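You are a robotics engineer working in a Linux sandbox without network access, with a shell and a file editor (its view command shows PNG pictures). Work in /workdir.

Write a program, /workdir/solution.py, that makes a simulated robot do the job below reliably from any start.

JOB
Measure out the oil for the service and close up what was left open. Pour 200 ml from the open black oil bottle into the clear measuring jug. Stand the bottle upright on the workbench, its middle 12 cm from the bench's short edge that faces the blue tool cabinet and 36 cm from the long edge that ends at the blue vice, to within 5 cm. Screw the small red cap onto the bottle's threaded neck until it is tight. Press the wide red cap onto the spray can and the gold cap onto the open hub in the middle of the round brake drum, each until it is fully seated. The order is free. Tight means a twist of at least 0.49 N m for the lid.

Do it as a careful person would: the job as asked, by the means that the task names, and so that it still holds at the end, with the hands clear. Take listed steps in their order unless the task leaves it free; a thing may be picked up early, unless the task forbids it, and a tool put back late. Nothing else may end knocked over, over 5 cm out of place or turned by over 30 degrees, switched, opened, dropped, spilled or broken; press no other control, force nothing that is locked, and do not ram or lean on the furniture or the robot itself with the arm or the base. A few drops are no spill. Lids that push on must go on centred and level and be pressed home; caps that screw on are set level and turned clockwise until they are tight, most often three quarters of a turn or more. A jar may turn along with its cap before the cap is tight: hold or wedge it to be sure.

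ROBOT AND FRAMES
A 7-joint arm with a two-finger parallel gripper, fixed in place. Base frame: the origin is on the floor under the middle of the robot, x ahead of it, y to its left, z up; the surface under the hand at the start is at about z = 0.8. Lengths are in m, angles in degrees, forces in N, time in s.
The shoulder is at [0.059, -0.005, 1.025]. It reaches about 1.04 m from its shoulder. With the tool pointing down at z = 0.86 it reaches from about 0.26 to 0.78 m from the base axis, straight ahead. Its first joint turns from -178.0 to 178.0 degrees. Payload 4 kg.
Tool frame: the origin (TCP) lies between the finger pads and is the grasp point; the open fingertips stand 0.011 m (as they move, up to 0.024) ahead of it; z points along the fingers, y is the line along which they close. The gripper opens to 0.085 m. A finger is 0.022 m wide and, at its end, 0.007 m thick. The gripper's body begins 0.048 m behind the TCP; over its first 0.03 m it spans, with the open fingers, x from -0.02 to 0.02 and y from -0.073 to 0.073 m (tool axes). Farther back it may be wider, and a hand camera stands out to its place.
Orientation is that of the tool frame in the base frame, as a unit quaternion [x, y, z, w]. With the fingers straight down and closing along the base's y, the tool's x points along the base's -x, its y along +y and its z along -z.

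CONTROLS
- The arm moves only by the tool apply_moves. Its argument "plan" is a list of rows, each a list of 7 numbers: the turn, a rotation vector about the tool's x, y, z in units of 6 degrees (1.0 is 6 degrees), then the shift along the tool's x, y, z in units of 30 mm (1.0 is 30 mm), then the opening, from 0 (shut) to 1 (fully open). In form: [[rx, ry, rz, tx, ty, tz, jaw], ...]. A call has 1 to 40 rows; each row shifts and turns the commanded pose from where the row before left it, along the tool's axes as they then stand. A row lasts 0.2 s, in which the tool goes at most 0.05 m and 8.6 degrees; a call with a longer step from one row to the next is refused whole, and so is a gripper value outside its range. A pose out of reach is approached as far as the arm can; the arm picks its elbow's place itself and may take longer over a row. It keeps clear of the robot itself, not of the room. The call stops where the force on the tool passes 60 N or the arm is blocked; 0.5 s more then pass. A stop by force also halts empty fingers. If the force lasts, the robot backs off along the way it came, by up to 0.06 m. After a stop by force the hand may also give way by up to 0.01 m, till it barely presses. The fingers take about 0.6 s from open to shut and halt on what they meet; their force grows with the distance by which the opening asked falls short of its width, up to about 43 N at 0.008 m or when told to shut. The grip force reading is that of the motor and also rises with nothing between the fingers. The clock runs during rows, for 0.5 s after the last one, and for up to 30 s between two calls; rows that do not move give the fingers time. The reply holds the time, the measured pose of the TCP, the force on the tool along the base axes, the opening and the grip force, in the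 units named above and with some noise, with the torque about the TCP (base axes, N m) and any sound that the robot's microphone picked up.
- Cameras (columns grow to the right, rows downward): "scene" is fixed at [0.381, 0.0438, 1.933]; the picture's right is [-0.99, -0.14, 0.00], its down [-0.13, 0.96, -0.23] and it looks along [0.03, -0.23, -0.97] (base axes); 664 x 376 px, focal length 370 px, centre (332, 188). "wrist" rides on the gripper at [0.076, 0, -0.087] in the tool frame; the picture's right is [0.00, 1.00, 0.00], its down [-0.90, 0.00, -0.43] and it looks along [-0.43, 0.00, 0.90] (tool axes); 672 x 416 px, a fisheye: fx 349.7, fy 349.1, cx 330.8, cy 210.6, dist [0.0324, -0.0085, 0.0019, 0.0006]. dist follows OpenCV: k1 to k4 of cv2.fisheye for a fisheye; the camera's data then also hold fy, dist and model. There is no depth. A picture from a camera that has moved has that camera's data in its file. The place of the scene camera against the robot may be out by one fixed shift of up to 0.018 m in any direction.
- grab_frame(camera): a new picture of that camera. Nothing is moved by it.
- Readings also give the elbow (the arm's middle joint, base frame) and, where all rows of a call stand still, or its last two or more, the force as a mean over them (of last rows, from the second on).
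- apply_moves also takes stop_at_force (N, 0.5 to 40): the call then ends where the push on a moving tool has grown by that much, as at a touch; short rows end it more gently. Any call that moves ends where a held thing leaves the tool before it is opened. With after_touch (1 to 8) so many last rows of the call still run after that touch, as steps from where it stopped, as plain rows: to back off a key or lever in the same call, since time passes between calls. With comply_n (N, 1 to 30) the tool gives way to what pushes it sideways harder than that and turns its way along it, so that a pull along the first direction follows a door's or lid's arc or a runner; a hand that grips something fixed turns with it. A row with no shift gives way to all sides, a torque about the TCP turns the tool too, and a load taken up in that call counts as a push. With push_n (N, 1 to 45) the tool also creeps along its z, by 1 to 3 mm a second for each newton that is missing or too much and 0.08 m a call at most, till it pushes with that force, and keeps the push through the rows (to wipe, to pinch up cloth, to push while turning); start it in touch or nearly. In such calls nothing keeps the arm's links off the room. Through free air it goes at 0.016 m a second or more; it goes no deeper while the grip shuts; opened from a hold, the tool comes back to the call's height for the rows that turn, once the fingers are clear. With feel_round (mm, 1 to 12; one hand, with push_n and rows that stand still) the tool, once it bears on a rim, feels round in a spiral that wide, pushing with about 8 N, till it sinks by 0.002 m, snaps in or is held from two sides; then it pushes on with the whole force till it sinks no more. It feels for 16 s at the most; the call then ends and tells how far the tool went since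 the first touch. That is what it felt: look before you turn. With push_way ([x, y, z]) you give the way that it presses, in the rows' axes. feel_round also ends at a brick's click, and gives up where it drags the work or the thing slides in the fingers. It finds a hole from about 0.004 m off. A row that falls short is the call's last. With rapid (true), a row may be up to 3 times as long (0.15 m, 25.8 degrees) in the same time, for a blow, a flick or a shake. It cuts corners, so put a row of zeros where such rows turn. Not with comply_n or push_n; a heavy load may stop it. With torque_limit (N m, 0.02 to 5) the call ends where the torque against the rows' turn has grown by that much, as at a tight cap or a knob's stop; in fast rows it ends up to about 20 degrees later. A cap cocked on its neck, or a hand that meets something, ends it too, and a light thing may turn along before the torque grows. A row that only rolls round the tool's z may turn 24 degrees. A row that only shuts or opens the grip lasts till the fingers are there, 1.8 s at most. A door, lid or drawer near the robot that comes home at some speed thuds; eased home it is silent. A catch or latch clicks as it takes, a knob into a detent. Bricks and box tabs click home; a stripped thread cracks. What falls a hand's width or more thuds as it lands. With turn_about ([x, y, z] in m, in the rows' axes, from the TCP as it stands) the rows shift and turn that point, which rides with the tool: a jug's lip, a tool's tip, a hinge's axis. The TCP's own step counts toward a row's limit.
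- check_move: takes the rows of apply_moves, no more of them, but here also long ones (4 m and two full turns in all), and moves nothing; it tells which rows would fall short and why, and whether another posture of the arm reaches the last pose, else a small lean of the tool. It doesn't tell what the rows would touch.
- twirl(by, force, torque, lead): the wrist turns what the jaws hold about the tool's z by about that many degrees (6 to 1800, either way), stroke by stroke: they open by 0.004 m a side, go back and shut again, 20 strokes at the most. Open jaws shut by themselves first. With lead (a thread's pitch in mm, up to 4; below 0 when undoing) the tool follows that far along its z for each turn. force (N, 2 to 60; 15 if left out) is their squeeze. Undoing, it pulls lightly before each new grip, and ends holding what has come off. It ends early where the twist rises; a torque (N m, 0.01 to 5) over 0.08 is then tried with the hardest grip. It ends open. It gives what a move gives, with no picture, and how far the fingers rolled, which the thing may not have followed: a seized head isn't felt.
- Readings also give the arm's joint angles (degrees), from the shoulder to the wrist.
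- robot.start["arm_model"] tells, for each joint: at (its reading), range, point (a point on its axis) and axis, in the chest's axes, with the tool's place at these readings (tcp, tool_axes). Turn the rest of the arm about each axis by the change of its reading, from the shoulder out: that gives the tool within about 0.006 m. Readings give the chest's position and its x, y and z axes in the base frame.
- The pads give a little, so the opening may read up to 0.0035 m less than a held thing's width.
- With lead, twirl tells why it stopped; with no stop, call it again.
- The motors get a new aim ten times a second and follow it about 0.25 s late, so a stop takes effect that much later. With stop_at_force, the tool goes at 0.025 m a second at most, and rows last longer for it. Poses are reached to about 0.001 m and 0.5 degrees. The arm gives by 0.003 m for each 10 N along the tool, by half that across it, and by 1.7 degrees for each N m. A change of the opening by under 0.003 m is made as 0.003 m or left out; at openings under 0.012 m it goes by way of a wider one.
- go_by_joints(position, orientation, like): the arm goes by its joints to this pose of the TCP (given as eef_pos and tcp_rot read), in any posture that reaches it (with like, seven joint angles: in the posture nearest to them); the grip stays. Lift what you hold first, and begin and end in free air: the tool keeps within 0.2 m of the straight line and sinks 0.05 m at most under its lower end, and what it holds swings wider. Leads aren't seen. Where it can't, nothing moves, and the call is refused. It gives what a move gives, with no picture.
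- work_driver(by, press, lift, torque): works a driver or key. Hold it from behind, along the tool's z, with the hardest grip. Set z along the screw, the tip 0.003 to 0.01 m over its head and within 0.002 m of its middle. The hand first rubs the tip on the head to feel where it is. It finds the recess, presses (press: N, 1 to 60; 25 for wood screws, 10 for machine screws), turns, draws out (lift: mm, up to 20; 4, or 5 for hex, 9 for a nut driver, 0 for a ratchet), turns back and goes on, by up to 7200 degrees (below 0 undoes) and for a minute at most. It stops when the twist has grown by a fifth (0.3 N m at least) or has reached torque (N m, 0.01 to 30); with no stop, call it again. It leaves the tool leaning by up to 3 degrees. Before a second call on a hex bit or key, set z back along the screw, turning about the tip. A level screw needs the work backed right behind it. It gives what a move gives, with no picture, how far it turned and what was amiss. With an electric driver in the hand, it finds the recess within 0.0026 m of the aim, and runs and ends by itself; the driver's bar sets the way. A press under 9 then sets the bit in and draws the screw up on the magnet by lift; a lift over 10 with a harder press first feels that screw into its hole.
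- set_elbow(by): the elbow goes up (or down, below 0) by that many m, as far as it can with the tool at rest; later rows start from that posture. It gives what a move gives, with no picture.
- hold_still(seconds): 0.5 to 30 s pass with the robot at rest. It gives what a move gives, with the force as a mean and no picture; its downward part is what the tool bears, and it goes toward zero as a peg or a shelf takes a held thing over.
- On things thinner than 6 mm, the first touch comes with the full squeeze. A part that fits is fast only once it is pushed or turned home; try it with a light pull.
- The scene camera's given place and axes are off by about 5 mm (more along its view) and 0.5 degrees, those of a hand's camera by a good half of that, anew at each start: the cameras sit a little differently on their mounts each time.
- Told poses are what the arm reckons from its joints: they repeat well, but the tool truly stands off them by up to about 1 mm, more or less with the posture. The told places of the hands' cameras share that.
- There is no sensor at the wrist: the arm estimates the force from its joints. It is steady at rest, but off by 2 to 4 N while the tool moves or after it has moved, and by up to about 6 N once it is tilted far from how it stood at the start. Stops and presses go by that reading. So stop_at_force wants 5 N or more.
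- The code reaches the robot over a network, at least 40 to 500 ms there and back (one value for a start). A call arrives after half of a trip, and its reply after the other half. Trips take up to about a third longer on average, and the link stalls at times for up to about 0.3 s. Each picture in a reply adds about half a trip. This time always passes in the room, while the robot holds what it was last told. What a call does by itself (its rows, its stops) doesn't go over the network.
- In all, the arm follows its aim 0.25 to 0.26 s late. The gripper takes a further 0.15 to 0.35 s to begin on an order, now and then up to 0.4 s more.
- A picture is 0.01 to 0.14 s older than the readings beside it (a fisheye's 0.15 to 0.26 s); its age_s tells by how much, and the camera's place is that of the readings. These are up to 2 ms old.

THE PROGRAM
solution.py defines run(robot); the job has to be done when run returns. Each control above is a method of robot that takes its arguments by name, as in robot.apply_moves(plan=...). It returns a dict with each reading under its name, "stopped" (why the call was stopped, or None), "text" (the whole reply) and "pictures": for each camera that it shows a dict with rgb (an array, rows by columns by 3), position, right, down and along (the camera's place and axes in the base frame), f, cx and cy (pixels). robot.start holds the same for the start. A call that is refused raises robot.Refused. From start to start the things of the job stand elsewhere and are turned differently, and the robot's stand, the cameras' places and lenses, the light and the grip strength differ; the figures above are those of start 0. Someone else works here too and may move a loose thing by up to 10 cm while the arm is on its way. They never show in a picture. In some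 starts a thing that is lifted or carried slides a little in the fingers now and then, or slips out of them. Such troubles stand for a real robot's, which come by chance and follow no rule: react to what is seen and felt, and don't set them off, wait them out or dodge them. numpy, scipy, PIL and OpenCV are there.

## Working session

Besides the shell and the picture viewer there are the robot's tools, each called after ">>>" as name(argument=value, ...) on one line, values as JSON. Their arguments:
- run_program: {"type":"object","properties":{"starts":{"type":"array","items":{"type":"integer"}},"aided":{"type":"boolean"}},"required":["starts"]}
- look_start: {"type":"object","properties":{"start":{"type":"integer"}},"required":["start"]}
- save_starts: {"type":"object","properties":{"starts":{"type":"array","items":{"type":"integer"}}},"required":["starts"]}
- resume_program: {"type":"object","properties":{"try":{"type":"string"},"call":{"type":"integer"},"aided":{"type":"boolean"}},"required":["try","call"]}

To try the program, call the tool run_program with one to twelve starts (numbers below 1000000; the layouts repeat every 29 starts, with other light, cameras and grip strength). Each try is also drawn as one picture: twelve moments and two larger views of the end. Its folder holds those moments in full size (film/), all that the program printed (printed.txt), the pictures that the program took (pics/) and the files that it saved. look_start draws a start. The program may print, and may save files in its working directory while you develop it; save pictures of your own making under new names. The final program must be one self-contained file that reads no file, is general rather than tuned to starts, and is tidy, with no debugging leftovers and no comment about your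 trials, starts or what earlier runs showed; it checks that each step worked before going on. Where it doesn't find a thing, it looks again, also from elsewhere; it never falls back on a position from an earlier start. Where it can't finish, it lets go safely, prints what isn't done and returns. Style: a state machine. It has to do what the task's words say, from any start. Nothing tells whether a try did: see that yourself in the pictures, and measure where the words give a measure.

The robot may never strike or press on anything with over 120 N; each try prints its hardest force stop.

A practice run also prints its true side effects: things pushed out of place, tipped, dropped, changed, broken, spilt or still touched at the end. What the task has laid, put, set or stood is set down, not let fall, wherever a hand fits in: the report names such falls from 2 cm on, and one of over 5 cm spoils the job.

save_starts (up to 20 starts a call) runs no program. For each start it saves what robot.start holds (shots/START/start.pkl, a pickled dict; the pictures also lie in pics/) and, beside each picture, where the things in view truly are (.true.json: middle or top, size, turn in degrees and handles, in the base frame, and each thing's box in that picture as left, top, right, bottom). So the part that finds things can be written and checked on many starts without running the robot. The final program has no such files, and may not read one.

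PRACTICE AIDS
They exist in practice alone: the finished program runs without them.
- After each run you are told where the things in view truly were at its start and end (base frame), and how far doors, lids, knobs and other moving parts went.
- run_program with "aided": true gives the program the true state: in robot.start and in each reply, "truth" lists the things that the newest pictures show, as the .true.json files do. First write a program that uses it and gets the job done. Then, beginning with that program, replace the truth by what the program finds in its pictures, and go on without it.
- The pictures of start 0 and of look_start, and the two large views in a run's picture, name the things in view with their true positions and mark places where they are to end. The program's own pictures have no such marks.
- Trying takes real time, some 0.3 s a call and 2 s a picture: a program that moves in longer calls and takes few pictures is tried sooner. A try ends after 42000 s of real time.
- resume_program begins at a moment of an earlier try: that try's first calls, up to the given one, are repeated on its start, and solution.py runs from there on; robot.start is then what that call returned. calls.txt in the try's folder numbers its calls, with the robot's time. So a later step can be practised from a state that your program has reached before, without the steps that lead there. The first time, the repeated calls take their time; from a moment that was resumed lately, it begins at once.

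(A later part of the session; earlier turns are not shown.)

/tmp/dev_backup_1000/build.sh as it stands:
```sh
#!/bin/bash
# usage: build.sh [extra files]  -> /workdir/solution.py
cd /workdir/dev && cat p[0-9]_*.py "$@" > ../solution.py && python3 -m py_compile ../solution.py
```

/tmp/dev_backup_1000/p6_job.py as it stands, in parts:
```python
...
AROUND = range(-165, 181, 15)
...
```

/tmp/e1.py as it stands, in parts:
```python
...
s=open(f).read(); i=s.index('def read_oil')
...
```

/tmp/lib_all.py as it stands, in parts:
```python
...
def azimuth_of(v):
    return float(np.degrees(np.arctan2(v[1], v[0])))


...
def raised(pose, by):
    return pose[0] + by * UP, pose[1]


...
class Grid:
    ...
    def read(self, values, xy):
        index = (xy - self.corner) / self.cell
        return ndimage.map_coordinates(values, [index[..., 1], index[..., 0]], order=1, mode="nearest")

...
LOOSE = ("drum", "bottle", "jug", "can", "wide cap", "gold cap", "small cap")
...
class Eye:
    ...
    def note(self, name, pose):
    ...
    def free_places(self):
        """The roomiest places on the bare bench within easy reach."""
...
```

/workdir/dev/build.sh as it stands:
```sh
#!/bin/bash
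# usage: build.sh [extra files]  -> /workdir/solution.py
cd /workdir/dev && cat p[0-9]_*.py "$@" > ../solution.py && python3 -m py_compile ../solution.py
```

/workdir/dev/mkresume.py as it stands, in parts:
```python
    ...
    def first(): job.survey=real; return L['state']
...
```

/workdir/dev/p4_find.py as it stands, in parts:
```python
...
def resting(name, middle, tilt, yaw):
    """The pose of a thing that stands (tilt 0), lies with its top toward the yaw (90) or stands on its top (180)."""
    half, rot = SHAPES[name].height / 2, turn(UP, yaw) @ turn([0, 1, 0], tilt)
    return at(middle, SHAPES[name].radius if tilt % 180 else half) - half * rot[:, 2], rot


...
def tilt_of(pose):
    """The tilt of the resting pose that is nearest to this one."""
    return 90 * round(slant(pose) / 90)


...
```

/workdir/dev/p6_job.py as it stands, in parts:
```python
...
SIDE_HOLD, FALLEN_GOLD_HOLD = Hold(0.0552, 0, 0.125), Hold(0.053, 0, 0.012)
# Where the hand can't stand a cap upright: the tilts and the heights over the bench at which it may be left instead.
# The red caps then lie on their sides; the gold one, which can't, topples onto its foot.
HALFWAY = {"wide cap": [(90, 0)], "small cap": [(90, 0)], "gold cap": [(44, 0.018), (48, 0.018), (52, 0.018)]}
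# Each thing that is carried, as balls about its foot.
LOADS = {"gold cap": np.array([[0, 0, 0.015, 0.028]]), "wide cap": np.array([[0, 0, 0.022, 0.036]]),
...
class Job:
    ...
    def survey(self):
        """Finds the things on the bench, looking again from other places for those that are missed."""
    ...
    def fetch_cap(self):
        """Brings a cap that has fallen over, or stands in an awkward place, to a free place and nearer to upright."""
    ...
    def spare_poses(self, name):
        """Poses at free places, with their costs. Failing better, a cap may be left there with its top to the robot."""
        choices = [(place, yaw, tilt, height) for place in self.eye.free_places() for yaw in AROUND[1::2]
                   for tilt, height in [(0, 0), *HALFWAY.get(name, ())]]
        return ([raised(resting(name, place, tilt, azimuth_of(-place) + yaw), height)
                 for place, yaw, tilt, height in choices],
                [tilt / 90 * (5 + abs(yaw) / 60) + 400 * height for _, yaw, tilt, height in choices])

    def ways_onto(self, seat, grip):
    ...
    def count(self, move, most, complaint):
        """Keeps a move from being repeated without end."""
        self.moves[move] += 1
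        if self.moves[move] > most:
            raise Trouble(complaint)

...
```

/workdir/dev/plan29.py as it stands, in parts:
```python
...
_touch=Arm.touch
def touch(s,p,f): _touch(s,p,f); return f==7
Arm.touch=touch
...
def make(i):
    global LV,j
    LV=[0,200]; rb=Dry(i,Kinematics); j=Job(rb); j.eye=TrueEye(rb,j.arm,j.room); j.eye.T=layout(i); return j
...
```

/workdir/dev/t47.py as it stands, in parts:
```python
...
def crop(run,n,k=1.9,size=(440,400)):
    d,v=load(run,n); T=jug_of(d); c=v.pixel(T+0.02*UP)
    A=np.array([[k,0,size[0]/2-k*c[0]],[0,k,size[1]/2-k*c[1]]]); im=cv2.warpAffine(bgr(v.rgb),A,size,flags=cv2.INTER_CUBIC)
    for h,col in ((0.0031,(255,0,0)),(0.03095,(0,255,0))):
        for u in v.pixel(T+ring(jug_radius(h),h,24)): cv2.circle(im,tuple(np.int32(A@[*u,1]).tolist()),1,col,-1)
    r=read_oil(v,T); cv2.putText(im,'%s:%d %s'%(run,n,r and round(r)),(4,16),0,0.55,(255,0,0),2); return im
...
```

```bash
cd /workdir/dev; cat ed.py; cat > e70.py <<'EOF'
import re
p='/workdir/dev/p6_job.py'; s=open(p).read()
def sub(a,b):
    global s
    assert s.count(a)==1,(a,s.count(a)); s=s.replace(a,b)
sub('''# Where the hand can't stand a cap upright: the tilts and the heights over the bench at which it may be left instead.
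# The red caps then lie on their sides; the gold one, which can't, topples onto its foot.
HALFWAY = {"wide cap": [(90, 0)], "small cap": [(90, 0)], "gold cap": [(44, 0.018), (48, 0.018), (52, 0.018)]}
''','''# Where the hand can't stand a cap upright: the tilts and the heights over the bench at which it may be left instead,
# best first. The red caps then lie on their sides; the gold one, which can't, topples onto its foot.
HALFWAY = {"wide cap": [(90, 0)], "small cap": [(90, 0)], "gold cap": [(50, 0.022), (180, 0)]}
''')
sub('''        choices = [(place, yaw, tilt, height) for place in self.eye.free_places() for yaw in AROUND[1::2]
                   for tilt, height in [(0, 0), *HALFWAY.get(name, ())]]
        return ([raised(resting(name, place, tilt, azimuth_of(-place) + yaw), height)
                 for place, yaw, tilt, height in choices],
                [tilt / 90 * (5 + abs(yaw) / 60) + 400 * height for _, yaw, tilt, height in choices])
''','''        choices = list(product(self.eye.free_places(), AROUND[1::2], enumerate([(0, 0), *HALFWAY.get(name, ())])))
        return ([raised(resting(name, place, tilt, azimuth_of(-place) + yaw), height)
                 for place, yaw, (_, (tilt, height)) in choices],
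                [rank * (5 * rank + abs(yaw) / 60) for _, yaw, (rank, _) in choices])
''')
open(p,'w').write(s)
EOF
python3 e70.py; sed -n '/^def settled/,/^def /p' p4_find.py; cat > t62.py <<'EOF'
from plan29 import *
import plan29
name='gold cap'
for lay,xy in ((23,None),(23,(0.42,0.18)),(5,(0.72,0.05)),(5,(0.36,0.02))):
    j=make(lay); j.eye.survey(list(LOOSE)); j.eye.handled.add(name); j.duty=name
    j.eye.note(name,resting(name,xy or j.eye.things[name][0],180,0))
    for k in range(3):
        try: j.fetch_cap()
        except Trouble as e: print('T',e); break
        print(' ->',j.eye.things[name][0].round(2),tilt_of(j.eye.things[name]))
        if tilt_of(j.eye.things[name])==0: break
EOF
sed -i 's/^def touch(s,p,f): _touch(s,p,f); return f==7/def touch(s,p,f,*a): _touch(s,p,f,*a); return f==7/' plan29.py; OMP_NUM_THREADS=1 timeout 550 python3 t62.py
```

```text
def sub(f,a,b):
    s=open(f).read(); assert s.count(a)==1,(f,a,s.count(a)); open(f,'w').write(s.replace(a,b))
def between(f,a,b,new):
    s=open(f).read(); assert s.count(a)==1,(f,a,s.count(a)); i=s.index(a); j=s.index(b,i+1); open(f,'w').write(s[:i]+new+s[j:])
def settled(name, pose):
    """The resting pose on the bench that is nearest to this one."""
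    middle, tilt = resting(name, middle_of(name, pose), tilt_of(pose), 0), tilt_of(pose)
    rot = turn(np.cross(UP, pose[1][:, 2]) + 1e-12, tilt - slant(pose)) @ pose[1]
    return middle_of(name, middle) - SHAPES[name].height / 2 * rot[:, 2], rot


class Chart:
    """Views laid over one another on level planes, where what lies at a plane's height comes out sharp."""

    def __init__(self, views, centre, half):
        self.views, self.grid = views, Grid(centre, half, 0.003)
        self.pixels = {}

    def layer(self, kind, height):
        """The sum of a map over the views, and the number of views that see each cell."""
        if height not in self.pixels:
            points = self.grid.points(height)
            self.pixels[height] = [view.pixel(points).astype(np.float32) for view in self.views]
        total = count = 0
        for view, uv in zip(self.views, self.pixels[height]):
            free = cv2.erode(sample(view.free, uv), np.ones((3, 3)))
            if kind == "edge":
                total = total + edge_map(sample(view.colours, uv)) * free[..., None]
            else:
                total = total + sample(view.maps[kind], uv) * free
            count = count + free
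        return total, count

    def response(self, cues):
        score = 0
        for kind, height, inner, outer, weight in cues:
            offsets = Grid((0, 0), outer, self.grid.cell).points(0)
            radius, angle = np.hypot(offsets[..., 0], offsets[..., 1]), np.arctan2(offsets[..., 1], offsets[..., 0])
            kernel = np.float32((radius >= inner) & (radius <= outer))
            kernel /= kernel.sum()
            total, count = self.layer(kind, height)
            if kind == "edge":
                total = sum(cv2.filter2D(total[..., k], -1, kernel * wave(2 * angle))
                            for k, wave in enumerate((np.cos, np.sin)))
            else:
                total = cv2.filter2D(total, -1, kernel)
            seen = np.maximum(cv2.filter2D(count, -1, kernel), min(1.5, len(self.views) * 0.7))
            score = score + weight * total / seen
        return score

    def candidates(self, shape, allowed, count=4):
        """The likeliest places of a thing, with their scores."""
        xy = self.grid.points(0)[..., :2]
        score = np.where(allowed(xy), self.response(shape.cues), -9)
        for _ in range(count):
            place, value = self.grid.peak(score)
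            score[np.linalg.norm(xy - place, axis=-1) < 0.045] = -9
            yield place, value


def fit(shape, views, pose, spread, rounds=5, frame=LEVEL):
FETCH 1846/1.3/52|put_d 19/1.5/78| -> [0.53 0.01 0.8 ] 0
FETCH 836/2.2/52|put_d 67/1.6/78| -> [ 0.59 -0.04  0.8 ] 0
FETCH 538/0.2/0|put_d 292/0.1/0| -> [0.58 0.34 0.83] 180
FETCH 944/2.1/52|put_d 93/1.5/78| -> [ 0.55 -0.06  0.8 ] 0
FETCH 422/1.7/52|put_d 80/1.6/78| -> [ 0.55 -0.06  0.8 ] 0
```

```bash
cd /workdir; dev/build.sh && awk 'length>120{print FILENAME": "FNR": "length}' solution.py; tail -5 solution.py; md5sum solution.py; cp solution.py dev/solution_061.py
```

```text
        return most > TIGHT_TORQUE + 0.09


def run(robot):
    Job(robot).run()
ade3fe8b886c765eca06d9c701e2ca55  solution.py
```

>>> run_program(starts=[876,877,878,881,882,885])

```text
start 876: the program ran to its end; ended at 580 s after 301 calls; force stops 0; side effects: none; picture: runs/061_start876/film.png
truly, at the start (base frame, m): motor oil bottle middle [0.261, 0.075, 0.911], turned 87.0 degrees; measuring jug middle [0.482, 0.264, 0.872], turned 87.0 degrees; workbench top top [0.55, 0.23, 0.8], turned 180.0 degrees; penetrating oil can middle [0.638, 0.161, 0.881], turned -61.0 degrees; brake drum middle [0.803, -0.208, 0.834], turned 177.0 degrees; vice jaw middle [0.239, -0.2, 0.87], slid to -0.0 (shut 0.0, open 0.08); vice screw bar middle [0.165, -0.2, 0.846], turned to -0.0 degrees (shut 0.0, open 200.0); grease cap middle [0.53, -0.21, 0.815], turned 180.0 degrees; lid middle [0.43, -0.09, 0.811], turned 180.0 degrees
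truly, at the end (base frame, m): motor oil bottle middle [0.358, 0.052, 0.911], turned 80.0 degrees; measuring jug middle [0.482, 0.264, 0.872], turned 87.0 degrees; workbench top top [0.55, 0.23, 0.8], turned 180.0 degrees; penetrating oil can middle [0.639, 0.16, 0.881], turned -61.0 degrees; brake drum middle [0.803, -0.208, 0.834], turned 177.0 degrees; lid middle [0.358, 0.052, 1.016], turned 142.0 degrees; vice jaw middle [0.239, -0.2, 0.87], slid to 0.0 (shut 0.0, open 0.08); vice screw bar middle [0.165, -0.2, 0.846], turned to 0.0 degrees (shut 0.0, open 200.0); spark plug middle [0.49, 0.02, 0.843], turned -166.0 degrees; mower cylinder head middle [0.49, 0.02, 0.818], turned -166.0 degrees
truly, parts that move: vice jaw slides from 0 (shut) to 80 (open) mm: -0 at the start, -0 to -0 on the way, 0 at the end; vice screw bar turns from 0 (shut) to 200 (open) degrees: -0 at the start, -0 to -0 on the way, 0 at the end; first side latch turns from 0 (shut) to 80 (open) degrees: 55 at the start, 55 to 55 on the way, 55 at the end; second front latch turns from 0 (shut) to 80 (open) degrees: 55 at the start, 55 to 55 on the way, 55 at the end
The jug holds 182 ml, as seen.
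The jug holds 198 ml, as seen.

start 877: the program ran to its end; ended at 907 s after 500 calls; force stops 0; side effects: none; picture: runs/061_start877/film.png
truly, at the start (base frame, m): motor oil bottle middle [0.307, 0.288, 0.911], turned -94.0 degrees; measuring jug middle [0.585, 0.35, 0.872], turned 122.0 degrees; workbench top top [0.6, 0.28, 0.8], turned 180.0 degrees; penetrating oil can middle [0.788, 0.256, 0.881], turned 109.0 degrees; brake drum middle [0.801, -0.109, 0.834], turned 132.0 degrees
truly, at the end (base frame, m): motor oil bottle middle [0.403, 0.106, 0.911], turned 107.0 degrees; measuring jug middle [0.585, 0.35, 0.872], turned 122.0 degrees; workbench top top [0.6, 0.28, 0.8], turned 180.0 degrees; penetrating oil can middle [0.788, 0.256, 0.881], turned 109.0 degrees; brake drum middle [0.801, -0.109, 0.834], turned 132.0 degrees; lid middle [0.403, 0.106, 1.016], turned 139.0 degrees; vice jaw middle [0.29, -0.15, 0.87], slid to 0.0 (shut 0.0, open 0.08)
truly, parts that move: vice jaw slides from 0 (shut) to 80 (open) mm: -0 at the start, -0 to -0 on the way, 0 at the end; vice screw bar turns from 0 (shut) to 200 (open) degrees: -0 at the start, -0 to -0 on the way, 0 at the end; first side latch turns from 0 (shut) to 80 (open) degrees: 55 at the start, 55 to 55 on the way, 55 at the end; second front latch turns from 0 (shut) to 80 (open) degrees: 55 at the start, 55 to 55 on the way, 55 at the end
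set_cap: the arm was stopped on its way: the held thing left the tool; the commanded pose is now the measured one
The jug holds 178 ml, as seen.
The jug holds 198 ml, as seen.
fetch_cap: the hand can't get at the wide cap
fetch_cap: the hand can't get at the wide cap
fetch_cap: the hand can't get at the wide cap
fetch_cap: the hand can't get at the wide cap
fetch_cap: the hand can't get at the wide cap
Not done: the wide cap is not pressed home on the spray can

start 878: the program ran to its end; ended at 588 s after 327 calls; force stops 0; side effects: none; picture: runs/061_start878/film.png
truly, at the start (base frame, m): motor oil bottle middle [0.49, 0.583, 0.911], turned -177.0 degrees; measuring jug middle [0.388, 0.72, 0.872], turned 0.0 degrees; workbench top top [0.55, 0.63, 0.8], turned 180.0 degrees; penetrating oil can middle [0.628, 0.647, 0.881], turned -68.0 degrees; brake drum middle [0.768, 0.206, 0.834], turned -39.0 degrees; vice jaw middle [0.24, 0.2, 0.87], slid to -0.0 (shut 0.0, open 0.08); lid middle [0.43, 0.31, 0.811], turned 180.0 degrees; spark plug middle [0.49, 0.42, 0.843], turned -166.0 degrees; vice screw bar middle [0.165, 0.2, 0.846], turned to -0.0 degrees (shut 0.0, open 200.0); mower cylinder head middle [0.49, 0.42, 0.818], turned -166.0 degrees; grease cap middle [0.53, 0.19, 0.815], turned 180.0 degrees
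truly, at the end (base frame, m): motor oil bottle middle [0.352, 0.455, 0.911], turned -75.0 degrees; measuring jug middle [0.388, 0.72, 0.872], turned 0.0 degrees; workbench top top [0.55, 0.63, 0.8], turned 180.0 degrees; penetrating oil can middle [0.629, 0.648, 0.881], turned -68.0 degrees; brake drum middle [0.768, 0.206, 0.834], turned -39.0 degrees; lid middle [0.352, 0.455, 1.016], turned 1.0 degrees; vice jaw middle [0.24, 0.2, 0.87], slid to 0.0 (shut 0.0, open 0.08); vice screw bar middle [0.165, 0.2, 0.846], turned to 0.0 degrees (shut 0.0, open 200.0); spark plug middle [0.491, 0.42, 0.843], turned -166.0 degrees; mower cylinder head middle [0.491, 0.42, 0.818], turned -166.0 degrees
truly, parts that move: vice jaw slides from 0 (shut) to 80 (open) mm: -0 at the start, -0 to -0 on the way, 0 at the end; vice screw bar turns from 0 (shut) to 200 (open) degrees: -0 at the start, -0 to -0 on the way, 0 at the end; first side latch turns from 0 (shut) to 80 (open) degrees: 55 at the start, 55 to 55 on the way, 55 at the end; second front latch turns from 0 (shut) to 80 (open) degrees: 55 at the start, 55 to 55 on the way, 55 at the end
The jug holds 196 ml, as seen.

start 881: the program ran to its end; ended at 524 s after 295 calls; force stops 0; side effects: none; picture: runs/061_start881/film.png
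truly, at the start (base frame, m): motor oil bottle middle [0.201, 0.365, 0.911], turned -137.0 degrees; measuring jug middle [0.233, 0.56, 0.872], turned -38.0 degrees; workbench top top [0.297, 0.552, 0.8], turned -135.0 degrees; penetrating oil can middle [0.521, 0.458, 0.881], turned 127.0 degrees; brake drum middle [0.756, 0.445, 0.834], turned 126.0 degrees; spark plug middle [0.403, 0.361, 0.843], turned -121.0 degrees; mower cylinder head middle [0.403, 0.361, 0.818], turned -121.0 degrees; lid middle [0.438, 0.241, 0.811], turned -135.0 degrees; vice jaw middle [0.382, 0.028, 0.87], slid to -0.0 (shut 0.0, open 0.08)
truly, at the end (base frame, m): motor oil bottle middle [0.295, 0.292, 0.911], turned 103.0 degrees; measuring jug middle [0.233, 0.56, 0.872], turned -38.0 degrees; workbench top top [0.297, 0.552, 0.8], turned -135.0 degrees; penetrating oil can middle [0.521, 0.458, 0.881], turned 127.0 degrees; brake drum middle [0.756, 0.445, 0.834], turned 126.0 degrees; lid middle [0.295, 0.292, 1.016], turned -175.0 degrees; vice jaw middle [0.382, 0.028, 0.87], slid to 0.0 (shut 0.0, open 0.08); vice screw bar middle [0.329, -0.025, 0.846], turned to 0.0 degrees (shut 0.0, open 200.0); spark plug middle [0.403, 0.361, 0.843], turned -121.0 degrees; mower cylinder head middle [0.403, 0.361, 0.818], turned -121.0 degrees
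truly, parts that move: vice jaw slides from 0 (shut) to 80 (open) mm: -0 at the start, -0 to -0 on the way, 0 at the end; vice screw bar turns from 0 (shut) to 200 (open) degrees: -0 at the start, -0 to -0 on the way, 0 at the end; first side latch turns from 0 (shut) to 80 (open) degrees: 55 at the start, 55 to 55 on the way, 55 at the end; second front latch turns from 0 (shut) to 80 (open) degrees: 55 at the start, 55 to 55 on the way, 55 at the end
The jug holds 207 ml, as seen.

start 882: the program ran to its end; ended at 515 s after 304 calls; force stops 0; side effects: none; picture: runs/061_start882/film.png
truly, at the start (base frame, m): motor oil bottle middle [0.452, 0.377, 0.911], turned -85.0 degrees; measuring jug middle [0.631, 0.296, 0.872], turned 80.0 degrees; workbench top top [0.65, 0.33, 0.8], turned 180.0 degrees; penetrating oil can middle [0.806, 0.252, 0.881], turned -173.0 degrees; brake drum middle [0.877, 0.011, 0.834], turned -96.0 degrees
truly, at the end (base frame, m): motor oil bottle middle [0.455, 0.142, 0.911], turned -130.0 degrees; measuring jug middle [0.631, 0.296, 0.872], turned 80.0 degrees; workbench top top [0.65, 0.33, 0.8], turned 180.0 degrees; penetrating oil can middle [0.805, 0.252, 0.881], turned -173.0 degrees; brake drum middle [0.877, 0.011, 0.834], turned -96.0 degrees; lid middle [0.455, 0.142, 1.016], turned 160.0 degrees; vice jaw middle [0.34, -0.1, 0.87], slid to 0.0 (shut 0.0, open 0.08); vice screw bar middle [0.265, -0.1, 0.846], turned to 0.0 degrees (shut 0.0, open 200.0); spark plug middle [0.59, 0.12, 0.843], turned -166.0 degrees; mower cylinder head middle [0.59, 0.12, 0.818], turned -166.0 degrees
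truly, parts that move: vice jaw slides from 0 (shut) to 80 (open) mm: -0 at the start, -0 to -0 on the way, 0 at the end; vice screw bar turns from 0 (shut) to 200 (open) degrees: -0 at the start, -0 to -0 on the way, 0 at the end; first side latch turns from 0 (shut) to 80 (open) degrees: 55 at the start, 55 to 55 on the way, 55 at the end
The jug holds 184 ml, as seen.
The jug holds 209 ml, as seen.

start 885: the program ran to its end; ended at 717 s after 375 calls; force stops 0; side effects: none; picture: runs/061_start885/film.png
truly, at the start (base frame, m): motor oil bottle middle [0.367, -0.421, 0.911], turned 177.0 degrees; measuring jug middle [0.506, -0.591, 0.872], turned 31.0 degrees; workbench top top [0.43, -0.65, 0.8], turned 90.0 degrees; penetrating oil can middle [0.267, -0.736, 0.881], turned 63.0 degrees; brake drum middle [-0.011, -0.85, 0.834], turned 41.0 degrees; vice jaw middle [0.0, -0.34, 0.87], slid to -0.0 (shut 0.0, open 0.08); vice screw bar middle [0.0, -0.265, 0.846], turned to -0.0 degrees (shut 0.0, open 200.0)
truly, at the end (base frame, m): motor oil bottle middle [0.244, -0.454, 0.911], turned 138.0 degrees; measuring jug middle [0.506, -0.591, 0.872], turned 31.0 degrees; workbench top top [0.43, -0.65, 0.8], turned 90.0 degrees; penetrating oil can middle [0.288, -0.7, 0.881], turned 62.0 degrees; brake drum middle [-0.011, -0.85, 0.834], turned 41.0 degrees; lid middle [0.244, -0.454, 1.016], turned -80.0 degrees; vice jaw middle [0.0, -0.34, 0.87], slid to 0.0 (shut 0.0, open 0.08); vice screw bar middle [0.0, -0.265, 0.846], turned to 0.0 degrees (shut 0.0, open 200.0); spark plug middle [0.22, -0.59, 0.843], turned 104.0 degrees; lid middle [0.288, -0.7, 0.953], turned 113.0 degrees; mower cylinder head middle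 [0.22, -0.59, 0.818], turned 104.0 degrees
truly, parts that move: vice jaw slides from 0 (shut) to 80 (open) mm: -0 at the start, -0 to -0 on the way, 0 at the end; vice screw bar turns from 0 (shut) to 200 (open) degrees: -0 at the start, -0 to -0 on the way, 0 at the end; first side latch turns from 0 (shut) to 80 (open) degrees: 55 at the start, 55 to 55 on the way, 55 at the end
The jug holds 182 ml, as seen.
The jug holds 188 ml, as seen.
The jug holds 209 ml, as seen.
```

```bash
cd /workdir; ls runs/061_start877 runs/061_start877/pics | head -80; cat runs/061_start877/calls.txt | cut -c1-160 | sed -n 1,5p
```

```text
runs/061_start877:
calls.txt
film
film.png
pics
printed.txt
solution.py

runs/061_start877/pics:
000_scene.json
000_scene.png
000_wrist.json
000_wrist.png
005_wrist.json
005_wrist.png
009_wrist.json
009_wrist.png
012_wrist.json
012_wrist.png
016_wrist.json
016_wrist.png
019_wrist.json
019_wrist.png
023_wrist.json
023_wrist.png
027_wrist.json
027_wrist.png
031_wrist.json
031_wrist.png
040_wrist.json
040_wrist.png
053_wrist.json
053_wrist.png
067_wrist.json
067_wrist.png
070_wrist.json
070_wrist.png
074_wrist.json
074_wrist.png
090_wrist.json
090_wrist.png
094_wrist.json
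094_wrist.png
097_wrist.json
097_wrist.png
101_wrist.json
101_wrist.png
104_wrist.json
104_wrist.png
108_wrist.json
108_wrist.png
113_wrist.json
113_wrist.png
117_wrist.json
117_wrist.png
131_wrist.json
131_wrist.png
136_wrist.json
136_wrist.png
145_wrist.json
145_wrist.png
149_wrist.json
149_wrist.png
152_wrist.json
152_wrist.png
205_wrist.json
205_wrist.png
216_wrist.json
216_wrist.png
221_wrist.json
221_wrist.png
229_wrist.json
229_wrist.png
240_wrist.json
240_wrist.png
244_wrist.json
244_wrist.png
248_wrist.json
248_wrist.png
257_wrist.json
1 3.9 s go_by_joints
2 7.8 s go_by_joints
3 8.9 s hold_still
4 9.0 s grab_frame
5 12.2 s go_by_joints
```

View /workdir/runs/061_start877/film.png

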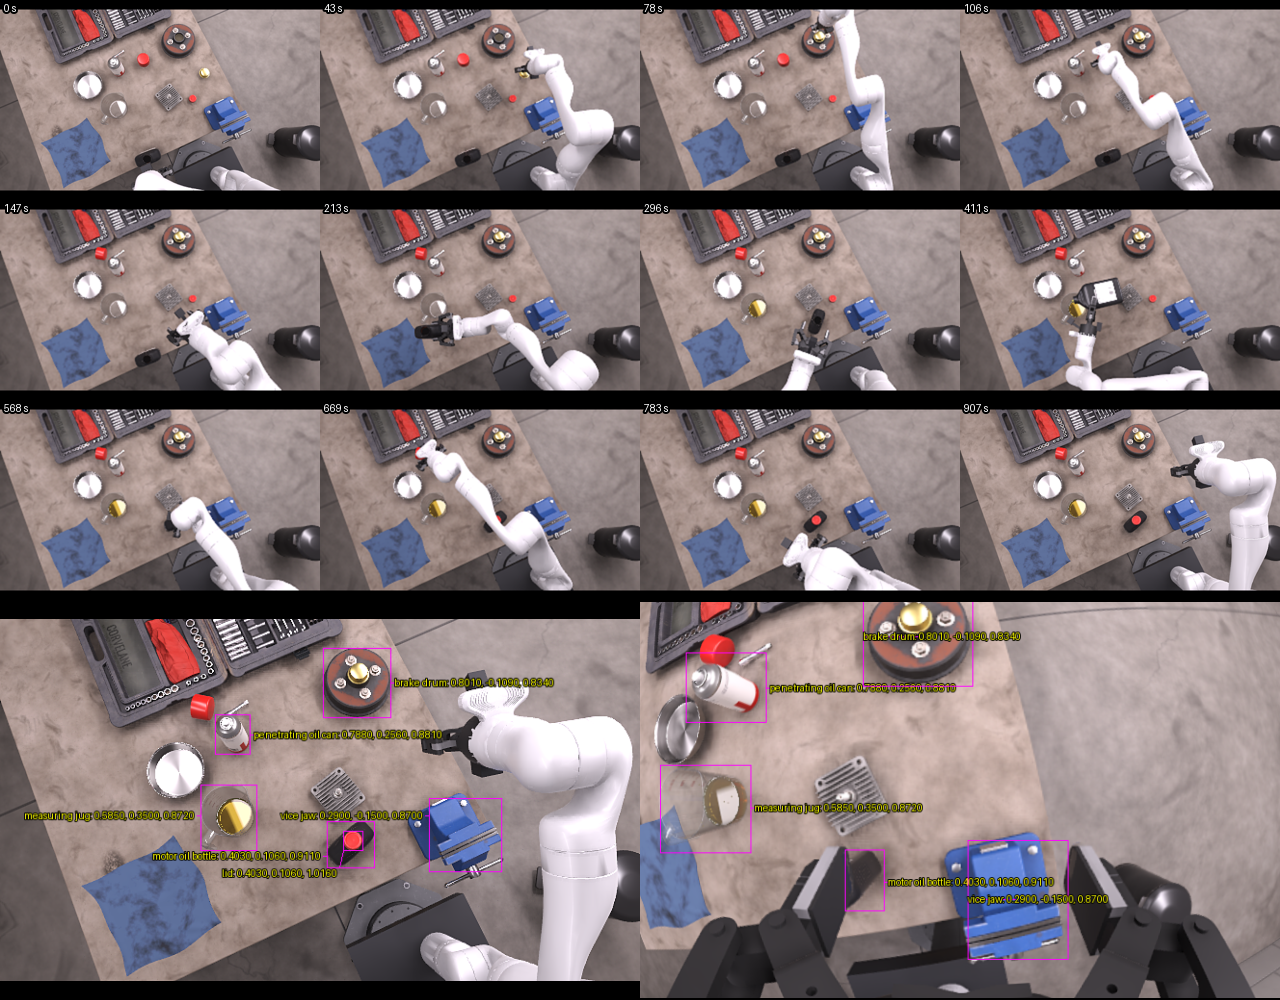

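```bash
cd /workdir; sed -n 70,100p runs/061_start877/calls.txt | tr '\n' ';'; echo; cat dev/x_resume.py; cat dev/mkresume.py; cat dev/t20.py | head -30; cat dev/lib.py | head -60
```

```text
70 120.0 s go_by_joints;71 121.0 s hold_still;72 121.2 s grab_frame;73 124.4 s go_by_joints;74 125.5 s hold_still;75 125.6 s grab_frame;76 128.0 s go_by_joints;77 129.1 s hold_still;78 129.1 s grab_frame;79 131.5 s go_by_joints;80 132.6 s hold_still;81 132.7 s grab_frame;82 135.9 s go_by_joints;83 137.0 s hold_still;84 137.1 s grab_frame;85 138.7 s go_by_joints;86 139.8 s hold_still;87 139.9 s grab_frame;88 146.6 s go_by_joints;89 148.6 s go_by_joints;90 149.7 s hold_still;91 149.8 s grab_frame;92 157.9 s go_by_joints;93 159.0 s hold_still;94 159.1 s grab_frame;95 160.2 s apply_moves;96 162.8 s apply_moves;97 165.1 s apply_moves;98 166.1 s apply_moves;99 168.3 s apply_moves;100 169.1 s apply_moves;

import base64
_B=pickle.loads(base64.b64decode(b'gASVmw4AAAAAAAB9lCiMBW1vdW50lIwWbnVtcHkuX2NvcmUubXVsdGlhcnJheZSMDF9yZWNvbnN0cnVjdJSTlIwFbnVtcHmUjAduZGFycmF5lJOUSwCFlEMBYpSHlFKUKEsBSwaFlGgFjAVkdHlwZZSTlIwCZjiUiYiHlFKUKEsDjAE8lE5OTkr/////Sv////9LAHSUYolDMPYjK90PiEE/SJQglzz1Hb8WZvno1OVzPyz0CQuykVE/+GiZAu2BWr/eac9NTXU9P5R0lGKMBHRpbnSUaARoB0sAhZRoCYeUUpQoSwFLAoWUaA6MAmY0lImIh5RSlChLA2gSTk5OSv////9K/////0sAdJRiiUMI8UvYPWwE5jyUdJRijAZ0aGluZ3OUfZQojAR2aWNllGgEaAdLAIWUaAmHlFKUKEsBSwOFlGgRiUMYx5Oh8Ie/yj/cmhWPiOrRv5qZmZmZmek/lHSUYmgEaAdLAIWUaAmHlFKUKEsBSwNLA4aUaBGJQ0jZoXt/x6Hmv60qRT51n+a/AAAAAAAAAACtKkU+dZ/mP9ihe3/Hoea/AAAAAAAAAAAAAAAAAAAAAAAAAAAAAAAA////////7z+UdJRihpSMBGRydW2UaARoB0sAhZRoCYeUUpQoSwFLA4WUaBGJQxjbT8SKOuHjP1/XuRLBbOG/mpmZmZmZ6T+UdJRiaARoB0sAhZRoCYeUUpQoSwFLA0sDhpRoEYlDSAAAAAAAAPA/AAAAAAAAAAAAAAAAAAAAAAAAAAAAAAAAAAAAAAAA8D8AAAAAAAAAAAAAAAAAAAAAAAAAAAAAAAAAAAAAAADwP5R0lGKGlIwDanVnlGgEaAdLAIWUaAmHlFKUKEsBSwOFlGgRiUMYfjqNNCVa5j8abo3NxF6uv5qZmZmZmek/lHSUYmgEaAdLAIWUaAmHlFKUKEsBSwNLA4aUaBGJQ0jty5seyLjuPwcvFU5a6NG/AAAAAAAAAAAHLxVOWujRP+3Lmx7IuO4/AAAAAAAAAAAAAAAAAAAAAAAAAAAAAAAAAQAAAAAA8D+UdJRihpSMA2NhbpRoBGgHSwCFlGgJh5RSlChLAUsDhZRoEYlDGBo7TeF3wuQ/Yiz8V1361L+amZmZmZnpP5R0lGJoBGgHSwCFlGgJh5RSlChLAUsDSwOGlGgRiUNIAAAAAAAA8D8AAAAAAAAAAAAAAAAAAAAAAAAAAAAAAAAAAAAAAADwPwAAAAAAAAAAAAAAAAAAAAAAAAAAAAAAAAAAAAAAAPA/lHSUYoaUjAh3aWRlIGNhcJRoBGgHSwCFlGgJh5RSlChLAUsDhZRoEYlDGMLeJee6beY/eiTZCBXV2b+amZmZmZnpP5R0lGJoBGgHSwCFlGgJh5RSlChLAUsDSwOGlGgRiUNIAAAAAAAA8D8AAAAAAAAAAAAAAAAAAAAAAAAAAAAAA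AAAAAAAAADwPwAAAAAAAAAAAAAAAAAAAAAAAAAAAAAAAAAAAAAAAPA/lHSUYoaUjAhnb2xkIGNhcJRoBGgHSwCFlGgJh5RSlChLAUsDhZRoEYlDGD8wp1x9jNc/myda3bb43L+amZmZmZnpP5R0lGJoBGgHSwCFlGgJh5RSlChLAUsDSwOGlGgRiUNIAAAAAAAA8D8AAAAAAAAAAAAAAAAAAAAAAAAAAAAAAAAAAAAAAADwPwAAAAAAAAAAAAAAAAAAAAAAAAAAAAAAAAAAAAAAAPA/lHSUYoaUjAlzbWFsbCBjYXCUaARoB0sAhZRoCYeUUpQoSwFLA4WUaBGJQxjyakKqQHDYP5Xa9PkwDtO/mpmZmZmZ6T+UdJRiaARoB0sAhZRoCYeUUpQoSwFLA0sDhpRoEYlDSAAAAAAAAPA/AAAAAAAAAAAAAAAAAAAAAAAAAAAAAAAAAAAAAAAA8D8AAAAAAAAAAAAAAAAAAAAAAAAAAAAAAAAAAAAAAADwP5R0lGKGlHWMBGhlbGSUfZSMBmJvdHRsZZRoBGgHSwCFlGgJh5RSlChLAUsDhZRoEYlDGOiwzf49HLm/ANsmEnu7IT8Ms0TeYiK1P5R0lGJoBGgHSwCFlGgJh5RSlChLAUsDSwOGlGgRiUNIQvPX+igf3r8+17CWDFVYP/Dh1XHyO+w/qCBANuN0Uj8K7upw/f/vP//aJhJ7u1G/zJHHjvM77L+Bydk0WcE/P5BikpYtH96/lHSUYoaUc4wGY29ybmVylGgEaAdLAIWUaAmHlFKUKEsBSwOFlGgRiUMYBiHd9CVdtj9wp6bMCffTv5qZmZmZmek/lHSUYmgEaAdLAIWUaAmHlFKUKEsBSwNLA4aUaBGJQ0jZoXt/x6Hmv60qRT51n+a/AAAAAAAAAACtKkU+dZ/mP9ihe3/Hoea/AAAAAAAAAAAAAAAAAAAAAAAAAAAAAAAA////////7z+UdJRihpSMBXN0YXJ0lH2UKIwJYXJtX21vZGVslH2UKIwCYXSUXZQoR8AlAAAAAAAAR0ApZmZmZmZmR0A18zMzMzMzR0BSGFHrhR64R8AS1wo9cKPXR0BX8AAAAAAAR8BijmZmZmZmZYwFcmFuZ2WUXZQoXZQoR8Bl4AAAAAAAR0Bl4AAAAAAAZV2UKEfAX4AAAAAAAEdAX4AAAAAAAGVdlChHwGXgAAAAAABHQGXgAAAAAABlXZQoR0AAAAAAAAAAR0BiIAAAAAAAZV2UKEfAZeAAAAAAAEdAZeAAAAAAAGVdlChHwF1AAAAAAABHQF1AAAAAAABlXZQoR8Bl4AAAAAAAR0Bl4AAAAAAAZWWMBXBvaW50lF2UKF2UKEc/rrhR64UeuEcAAAAAAAAAAEe/wG9pRGc4HWVdlChHP641P3ztkWhHv3W1c+qzZ6FHAAAAAAAAAABlXZQoRz+6cd5prULER7+UeuFHrhR7Rz/KQ/5ckdFOZV2UKEc/w3tKIznA7Ee/l41P3ztkWkc/2jvNNahYeWVdlChHP9VGCqZML4NHv8Adfb9If8xHP9uNT987ZFplXZQoRz/bCJoCdSVGR7/HJHRTjvNNRz/cOvt+kP+XZV2UKEc/2wo9cKPXCke/xyR0U47zTUc/0YRNATqSo2VljARheGlzlF2UKF2UKEcAAAAAAAAAAEcAAAAAAAAAAEc/8AAAAAAAAGVdlChHP8dVmz0HyEtHP+93MY/FBIFHAAAAAAAAAABlXZQoR7/LrHEMspXqRz+kh/y5I6KcR7/vN0vGp++eZV2UKEc/4OIZZSvTw0c/6w5WBBiTdUe/tQsPJ7sv7GVdlChHv+sm6XjU/fRHP+CgkC3gDRtHv7nUlRgqmTFlXZQoRz/gtq59Vmz0Rz/rSiM5wOvuR79AYk3S8an8ZV2UKEe/Ojbi6xxDLUc/Sjbi6xxDLUc/8AAAAAAAAGVljAZzbGlkZXOUXZQoiYmJiYmJiWWMA3RjcJRdlChHP9sL4N7SiM5Hv8cnuy/sVtZHP8DYRNATqSpljAl0b29sX2F4ZXOUXZQoXZQoR7/wAAAAAAAAR79TqSowVTJhR786NuLrHEMtZV2UKEe/U6kqMFUyYUc/8AAAAAAAAEe/Sjbi6xxDLWVdlChHPzo24uscQy1Hv0o24uscQy1Hv/AAAAAAAABlZXWMCmNoZXN0IGF4ZXOUXZQoXZQoRz/wAAAAAAAARwAAAAAAAAAARwAAAAAAAAAAZV2UKEcAAAAAAAAAAEc/8AAAAAAAAEcAAAAAAAAAAGVdlChHAAAAAAAAAABHAAAAAAAAAABHP/AAAAAAAABlZYwOY2hlc3QgcG9zaXRpb26UXZQoR78aNuLrHEMtRz8aNuLrHEMtRz/wZSvTw2ETZYwIcGljdHVyZXOUfZQoj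AV3cmlzdJR9lCiMCHBvc2l0aW9ulGgEaAdLAIWUaAmHlFKUKEsBSwOFlGgRiUMYYVRSJ6CJ3D/129eBc0aUP9v5fmq8dPI/lHSUYowFcmlnaHSUaARoB0sAhZRoCYeUUpQoSwFLA4WUaBGJQxiPU3Qkl//sv1fsL7snD9u/SFD8GHPXYr+UdJRijARkb3dulGgEaAdLAIWUaAmHlFKUKEsBSwOFlGgRiUMYVFInoImw1b/UK2UZ4ljnPzVeukkMAuO/lHSUYowFYWxvbmeUaARoB0sAhZRoCYeUUpQoSwFLA4WUaBGJQxg6I0p7gy/QP1HaG3xhMuG/WDm0yHa+6b+UdJRijAFmlEdAddszMzMzM4wCY3iUR0B0rMzMzMzNjAJjeZRHQGpTMzMzMzOMAmZ5lEdAddGZmZmZmowEZGlzdJRoBGgHSwCFlGgJh5RSlChLAUsEhZRoEYlDIILix5i7lqA/nMQgsHJogb/FjzF3LSFfP2EyVTAqqUM/lHSUYowFbW9kZWyUjAdmaXNoZXlllIwFYWdlX3OURz/Ol41P3ztkjANyZ2KUaARoB0sAhZRoCYeUUpQoSwFNoAFNoAJLAIeUaA6MAnUxlImIh5RSlChLA4wBfJROTk5K/////0r/////SwB0lGKJQwCUdJRidYwFc2NlbmWUfZQojAhwb3NpdGlvbpRoBGgHSwCFlGgJh5RSlChLAUsDhZRoDowCZjiUiYiHlFKUKEsDaBJOTk5K/////0r/////SwB0lGKJQxjG3LWEfNDrPzEIrBxaZNe/Vn2utmJ//j+UdJRijAVyaWdodJRoBGgHSwCFlGgJh5RSlChLAUsDhZRqFwEAAIlDGF66SQwCK9c/MZkqGJXU7T8AAAAAAAAAAJR0lGKMBGRvd26UaARoB0sAhZRoCYeUUpQoSwFLA4WUahcBAACJQxgAkX77OnDsP9lfdk8eFta/w2SqYFRS07+UdJRijAVhbG9uZ5RoBGgHSwCFlGgJh5RSlChLAUsDhZRqFwEAAIlDGGq8dJMYBNK/s+pztRX7uz+M22gAb4Huv5R0lGJo9EdAdUmZmZmZmowCY3iUR0B0wAAAAAAAjAJjeZRHQGeAAAAAAACMBWFnZV9zlEc/wEGJN0vGqHV1dXUu'))
def run(robot):
    rb=_Robot(robot); now=robot.start; rb.start={**now,**_B['start']}
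    if 'arm_model' in now: rb.start.update({k:now[k] for k in('arm_model','chest axes','chest position')})
    job=_JOB[0]=Job(rb); arm,eye=job.arm,job.eye; eye.mount,eye.tint,eye.corner=_B['mount'],_B['tint'],_B['corner']
    for n,p in _B['things'].items(): eye.note(n,p)
    for n,p in _B['held'].items(): job.hold(n,p)
    g=Grid(0.6*heading(azimuth_of(eye.middle)),0.6,0.003); eye.bare=g,np.ones((g.size,g.size))
    if 'pour' in SKIP:
        def pour(self): self.tip(0); self.oil,self.oil_unread=200.,True; return self.stand_bottle
        Job.pour=pour; Eye.oil_in_jug=lambda s:200.
    L=dict(globals(),job=job,arm=arm,eye=eye); exec("arm.jaw=0; job.duty='oil'; job.todo=['oil','bottle']; state=job.recover",L)
    real=job.survey
    def first(): job.survey=real; return L['state']
    job.survey=first
    try: job.run()
    finally: log('end: calls',job.robot.n,'todo',job.todo,'failures',dict(job.failures))
# usage: mkresume.py run vNN 'python lines run with job/arm/eye before the state machine goes on; sets state'
import sys,pickle,base64,numpy as np
run,n,code=sys.argv[1:4]; st=int(run.split('start')[1])
d=pickle.load(open(f'/workdir/runs/{run}/v{int(n):02d}.pkl','rb')); s=pickle.load(open(f'/workdir/shots/{st%29}/start.pkl','rb'))
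pic=dict(d['pic']); pic['rgb']=np.zeros(pic['rgb'].shape[:2]+(0,),np.uint8)
scene={k:v for k,v in s['pictures']['scene'].items() if k!='rgb'}
blob={k:d[k] for k in('mount','tint','things','held','corner')}; blob['start']={k:s[k] for k in('arm_model','chest axes','chest position')}; blob['start']['pictures']={'wrist':pic,'scene':scene}
open('x_resume.py','w').write('''
import base64
_B=pickle.loads(base64.b64decode(%r))
def run(robot):
    rb=_Robot(robot); now=robot.start; rb.start={**now,**_B['start']}
    if 'arm_model' in now: rb.start.update({k:now[k] for k in('arm_model','chest axes','chest position')})
    job=_JOB[0]=Job(rb); arm,eye=job.arm,job.eye; eye.mount,eye.tint,eye.corner=_B['mount'],_B['tint'],_B['corner']
    for n,p in _B['things'].items(): eye.note(n,p)
    for n,p in _B['held'].items(): job.hold(n,p)
    g=Grid(0.6*heading(azimuth_of(eye.middle)),0.6,0.003); eye.bare=g,np.ones((g.size,g.size))
    if 'pour' in SKIP:
        def pour(self): self.tip(0); self.oil,self.oil_unread=200.,True; return self.stand_bottle
        Job.pour=pour; Eye.oil_in_jug=lambda s:200.
    L=dict(globals(),job=job,arm=arm,eye=eye); exec(%r,L)
    real=job.survey
    def first(): job.survey=real; return L['state']
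    job.survey=first
    try: job.run()
    finally: log('end: calls',job.robot.n,'todo',job.todo,'failures',dict(job.failures))
'''%(base64.b64encode(pickle.dumps(blob)),code))
from sv import *
def load(run,n):
    d=pickle.load(open(f'/workdir/runs/{run}/v{n:02d}.pkl','rb')); v=View(d['pic'],d['w'],d['mount']); v.balance(d['tint']); return d,v
if __name__=='__main__':
    ims=[]
    for run,n in (('028_start33',9),('028_start2',9),('028_start8',12),('028_start2',12),('028_start8',21),('028_start8',18)):
        d,v=load(run,n); (name,pose),=d['held'].items(); W=chain((d['p'],d['R']),pose)
        pts,nm,ct,sn=SHAPES[name].outline(v,W); uv=v.pixel(pts@W[1].T+W[0]); im=bgr(v.rgb)
        for u,s in zip(uv,sn): cv2.circle(im,tuple(np.int32(u)),1,(0,255,0) if s else (255,0,255),-1)
        ims.append(im)
    cv2.imwrite('v.png',np.vstack([np.hstack(ims[i:i+2]) for i in (0,2,4)]))
import glob,pickle,json,sys,time
def loadlib(g,extra=()):
    src=''.join(open(f).read() for f in sorted(glob.glob('/workdir/dev/p[0-9]_*.py'))+list(extra))
    open('/tmp/lib_all.py','w').write(src)
    exec(compile(src,'/tmp/lib_all.py','exec'),g)
class Still:
    class Refused(Exception): pass
    def __init__(s,i): s.start=pickle.load(open(f'/workdir/shots/{i}/start.pkl','rb'))
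import numpy as np
from scipy.spatial.transform import Rotation as _R
class Dry(Still):
    """kinematics-only stand-in"""
    def __init__(s,i,K):
        super().__init__(i); s.kin=K(s.start); s.q=np.radians(s.start['joint angles']); s.w=0.085; s.t=0; s.log=[]; s.sync()
    def sync(s):
        p,R=s.kin.forward(s.q)[:2]; s.p,s.R=p[0],R[0]
    def rep(s,stopped=None):
        s.log.append(s.q.copy())
        return {'time':s.t,'eef_pos':s.p.tolist(),'tcp_rot':_R.from_matrix(s.R).as_quat().tolist(),'joint angles':np.degrees(s.q).tolist(),'gripper_width':s.w,'grasp_force':0,'stopped':stopped,'text':'','force':[0,0,0],'mean force':[0,0,0],'torque':[0,0,0],'pictures':{}}
    def go_by_joints(s,position,orientation,like): s.q=np.radians(like); s.sync(); s.t+=3; return s.rep()
    def hold_still(s,seconds): s.t+=seconds; return s.rep()
    def grab_frame(s,camera): r=s.rep(); r['pictures']=s.start['pictures']; return r
    def _go(s,plan):
        q,p,R=s.q,s.p,s.R
        for r in plan:
            p=p+R@np.array(r[3:6])*0.03; R=R@_R.from_rotvec(np.array(r[:3])*6,degrees=True).as_matrix()
            q2,ok=s.kin.inverse(p,R,q,10)
            if not ok[0]: return q,False
            q=q2[0]
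        return q,True
    def check_move(s,plan): return {'text':'every row is in reach' if s._go(plan)[1] else 'would fall short'}
    def apply_moves(s,plan,**k):
        s.q,ok=s._go(plan); s.sync(); s.w=plan[-1][6]*0.085; s.t+=0.2*len(plan)+0.5; return s.rep()
```

```bash
cd /workdir; python3 - <<'EOF'
from PIL import Image
ims=[Image.open(f'runs/061_start{s}/film.png') for s in (876,878,881,882,885)]
print(ims[0].size)
W=Image.new('RGB',(1920,760))
for i,im in enumerate(ims):
    W.paste(im.crop((0,610,640,990)),((i%3)*640,(i//3)*380))
W.save('dev/v.png')
EOF
```

```text
(1280, 1000)
```

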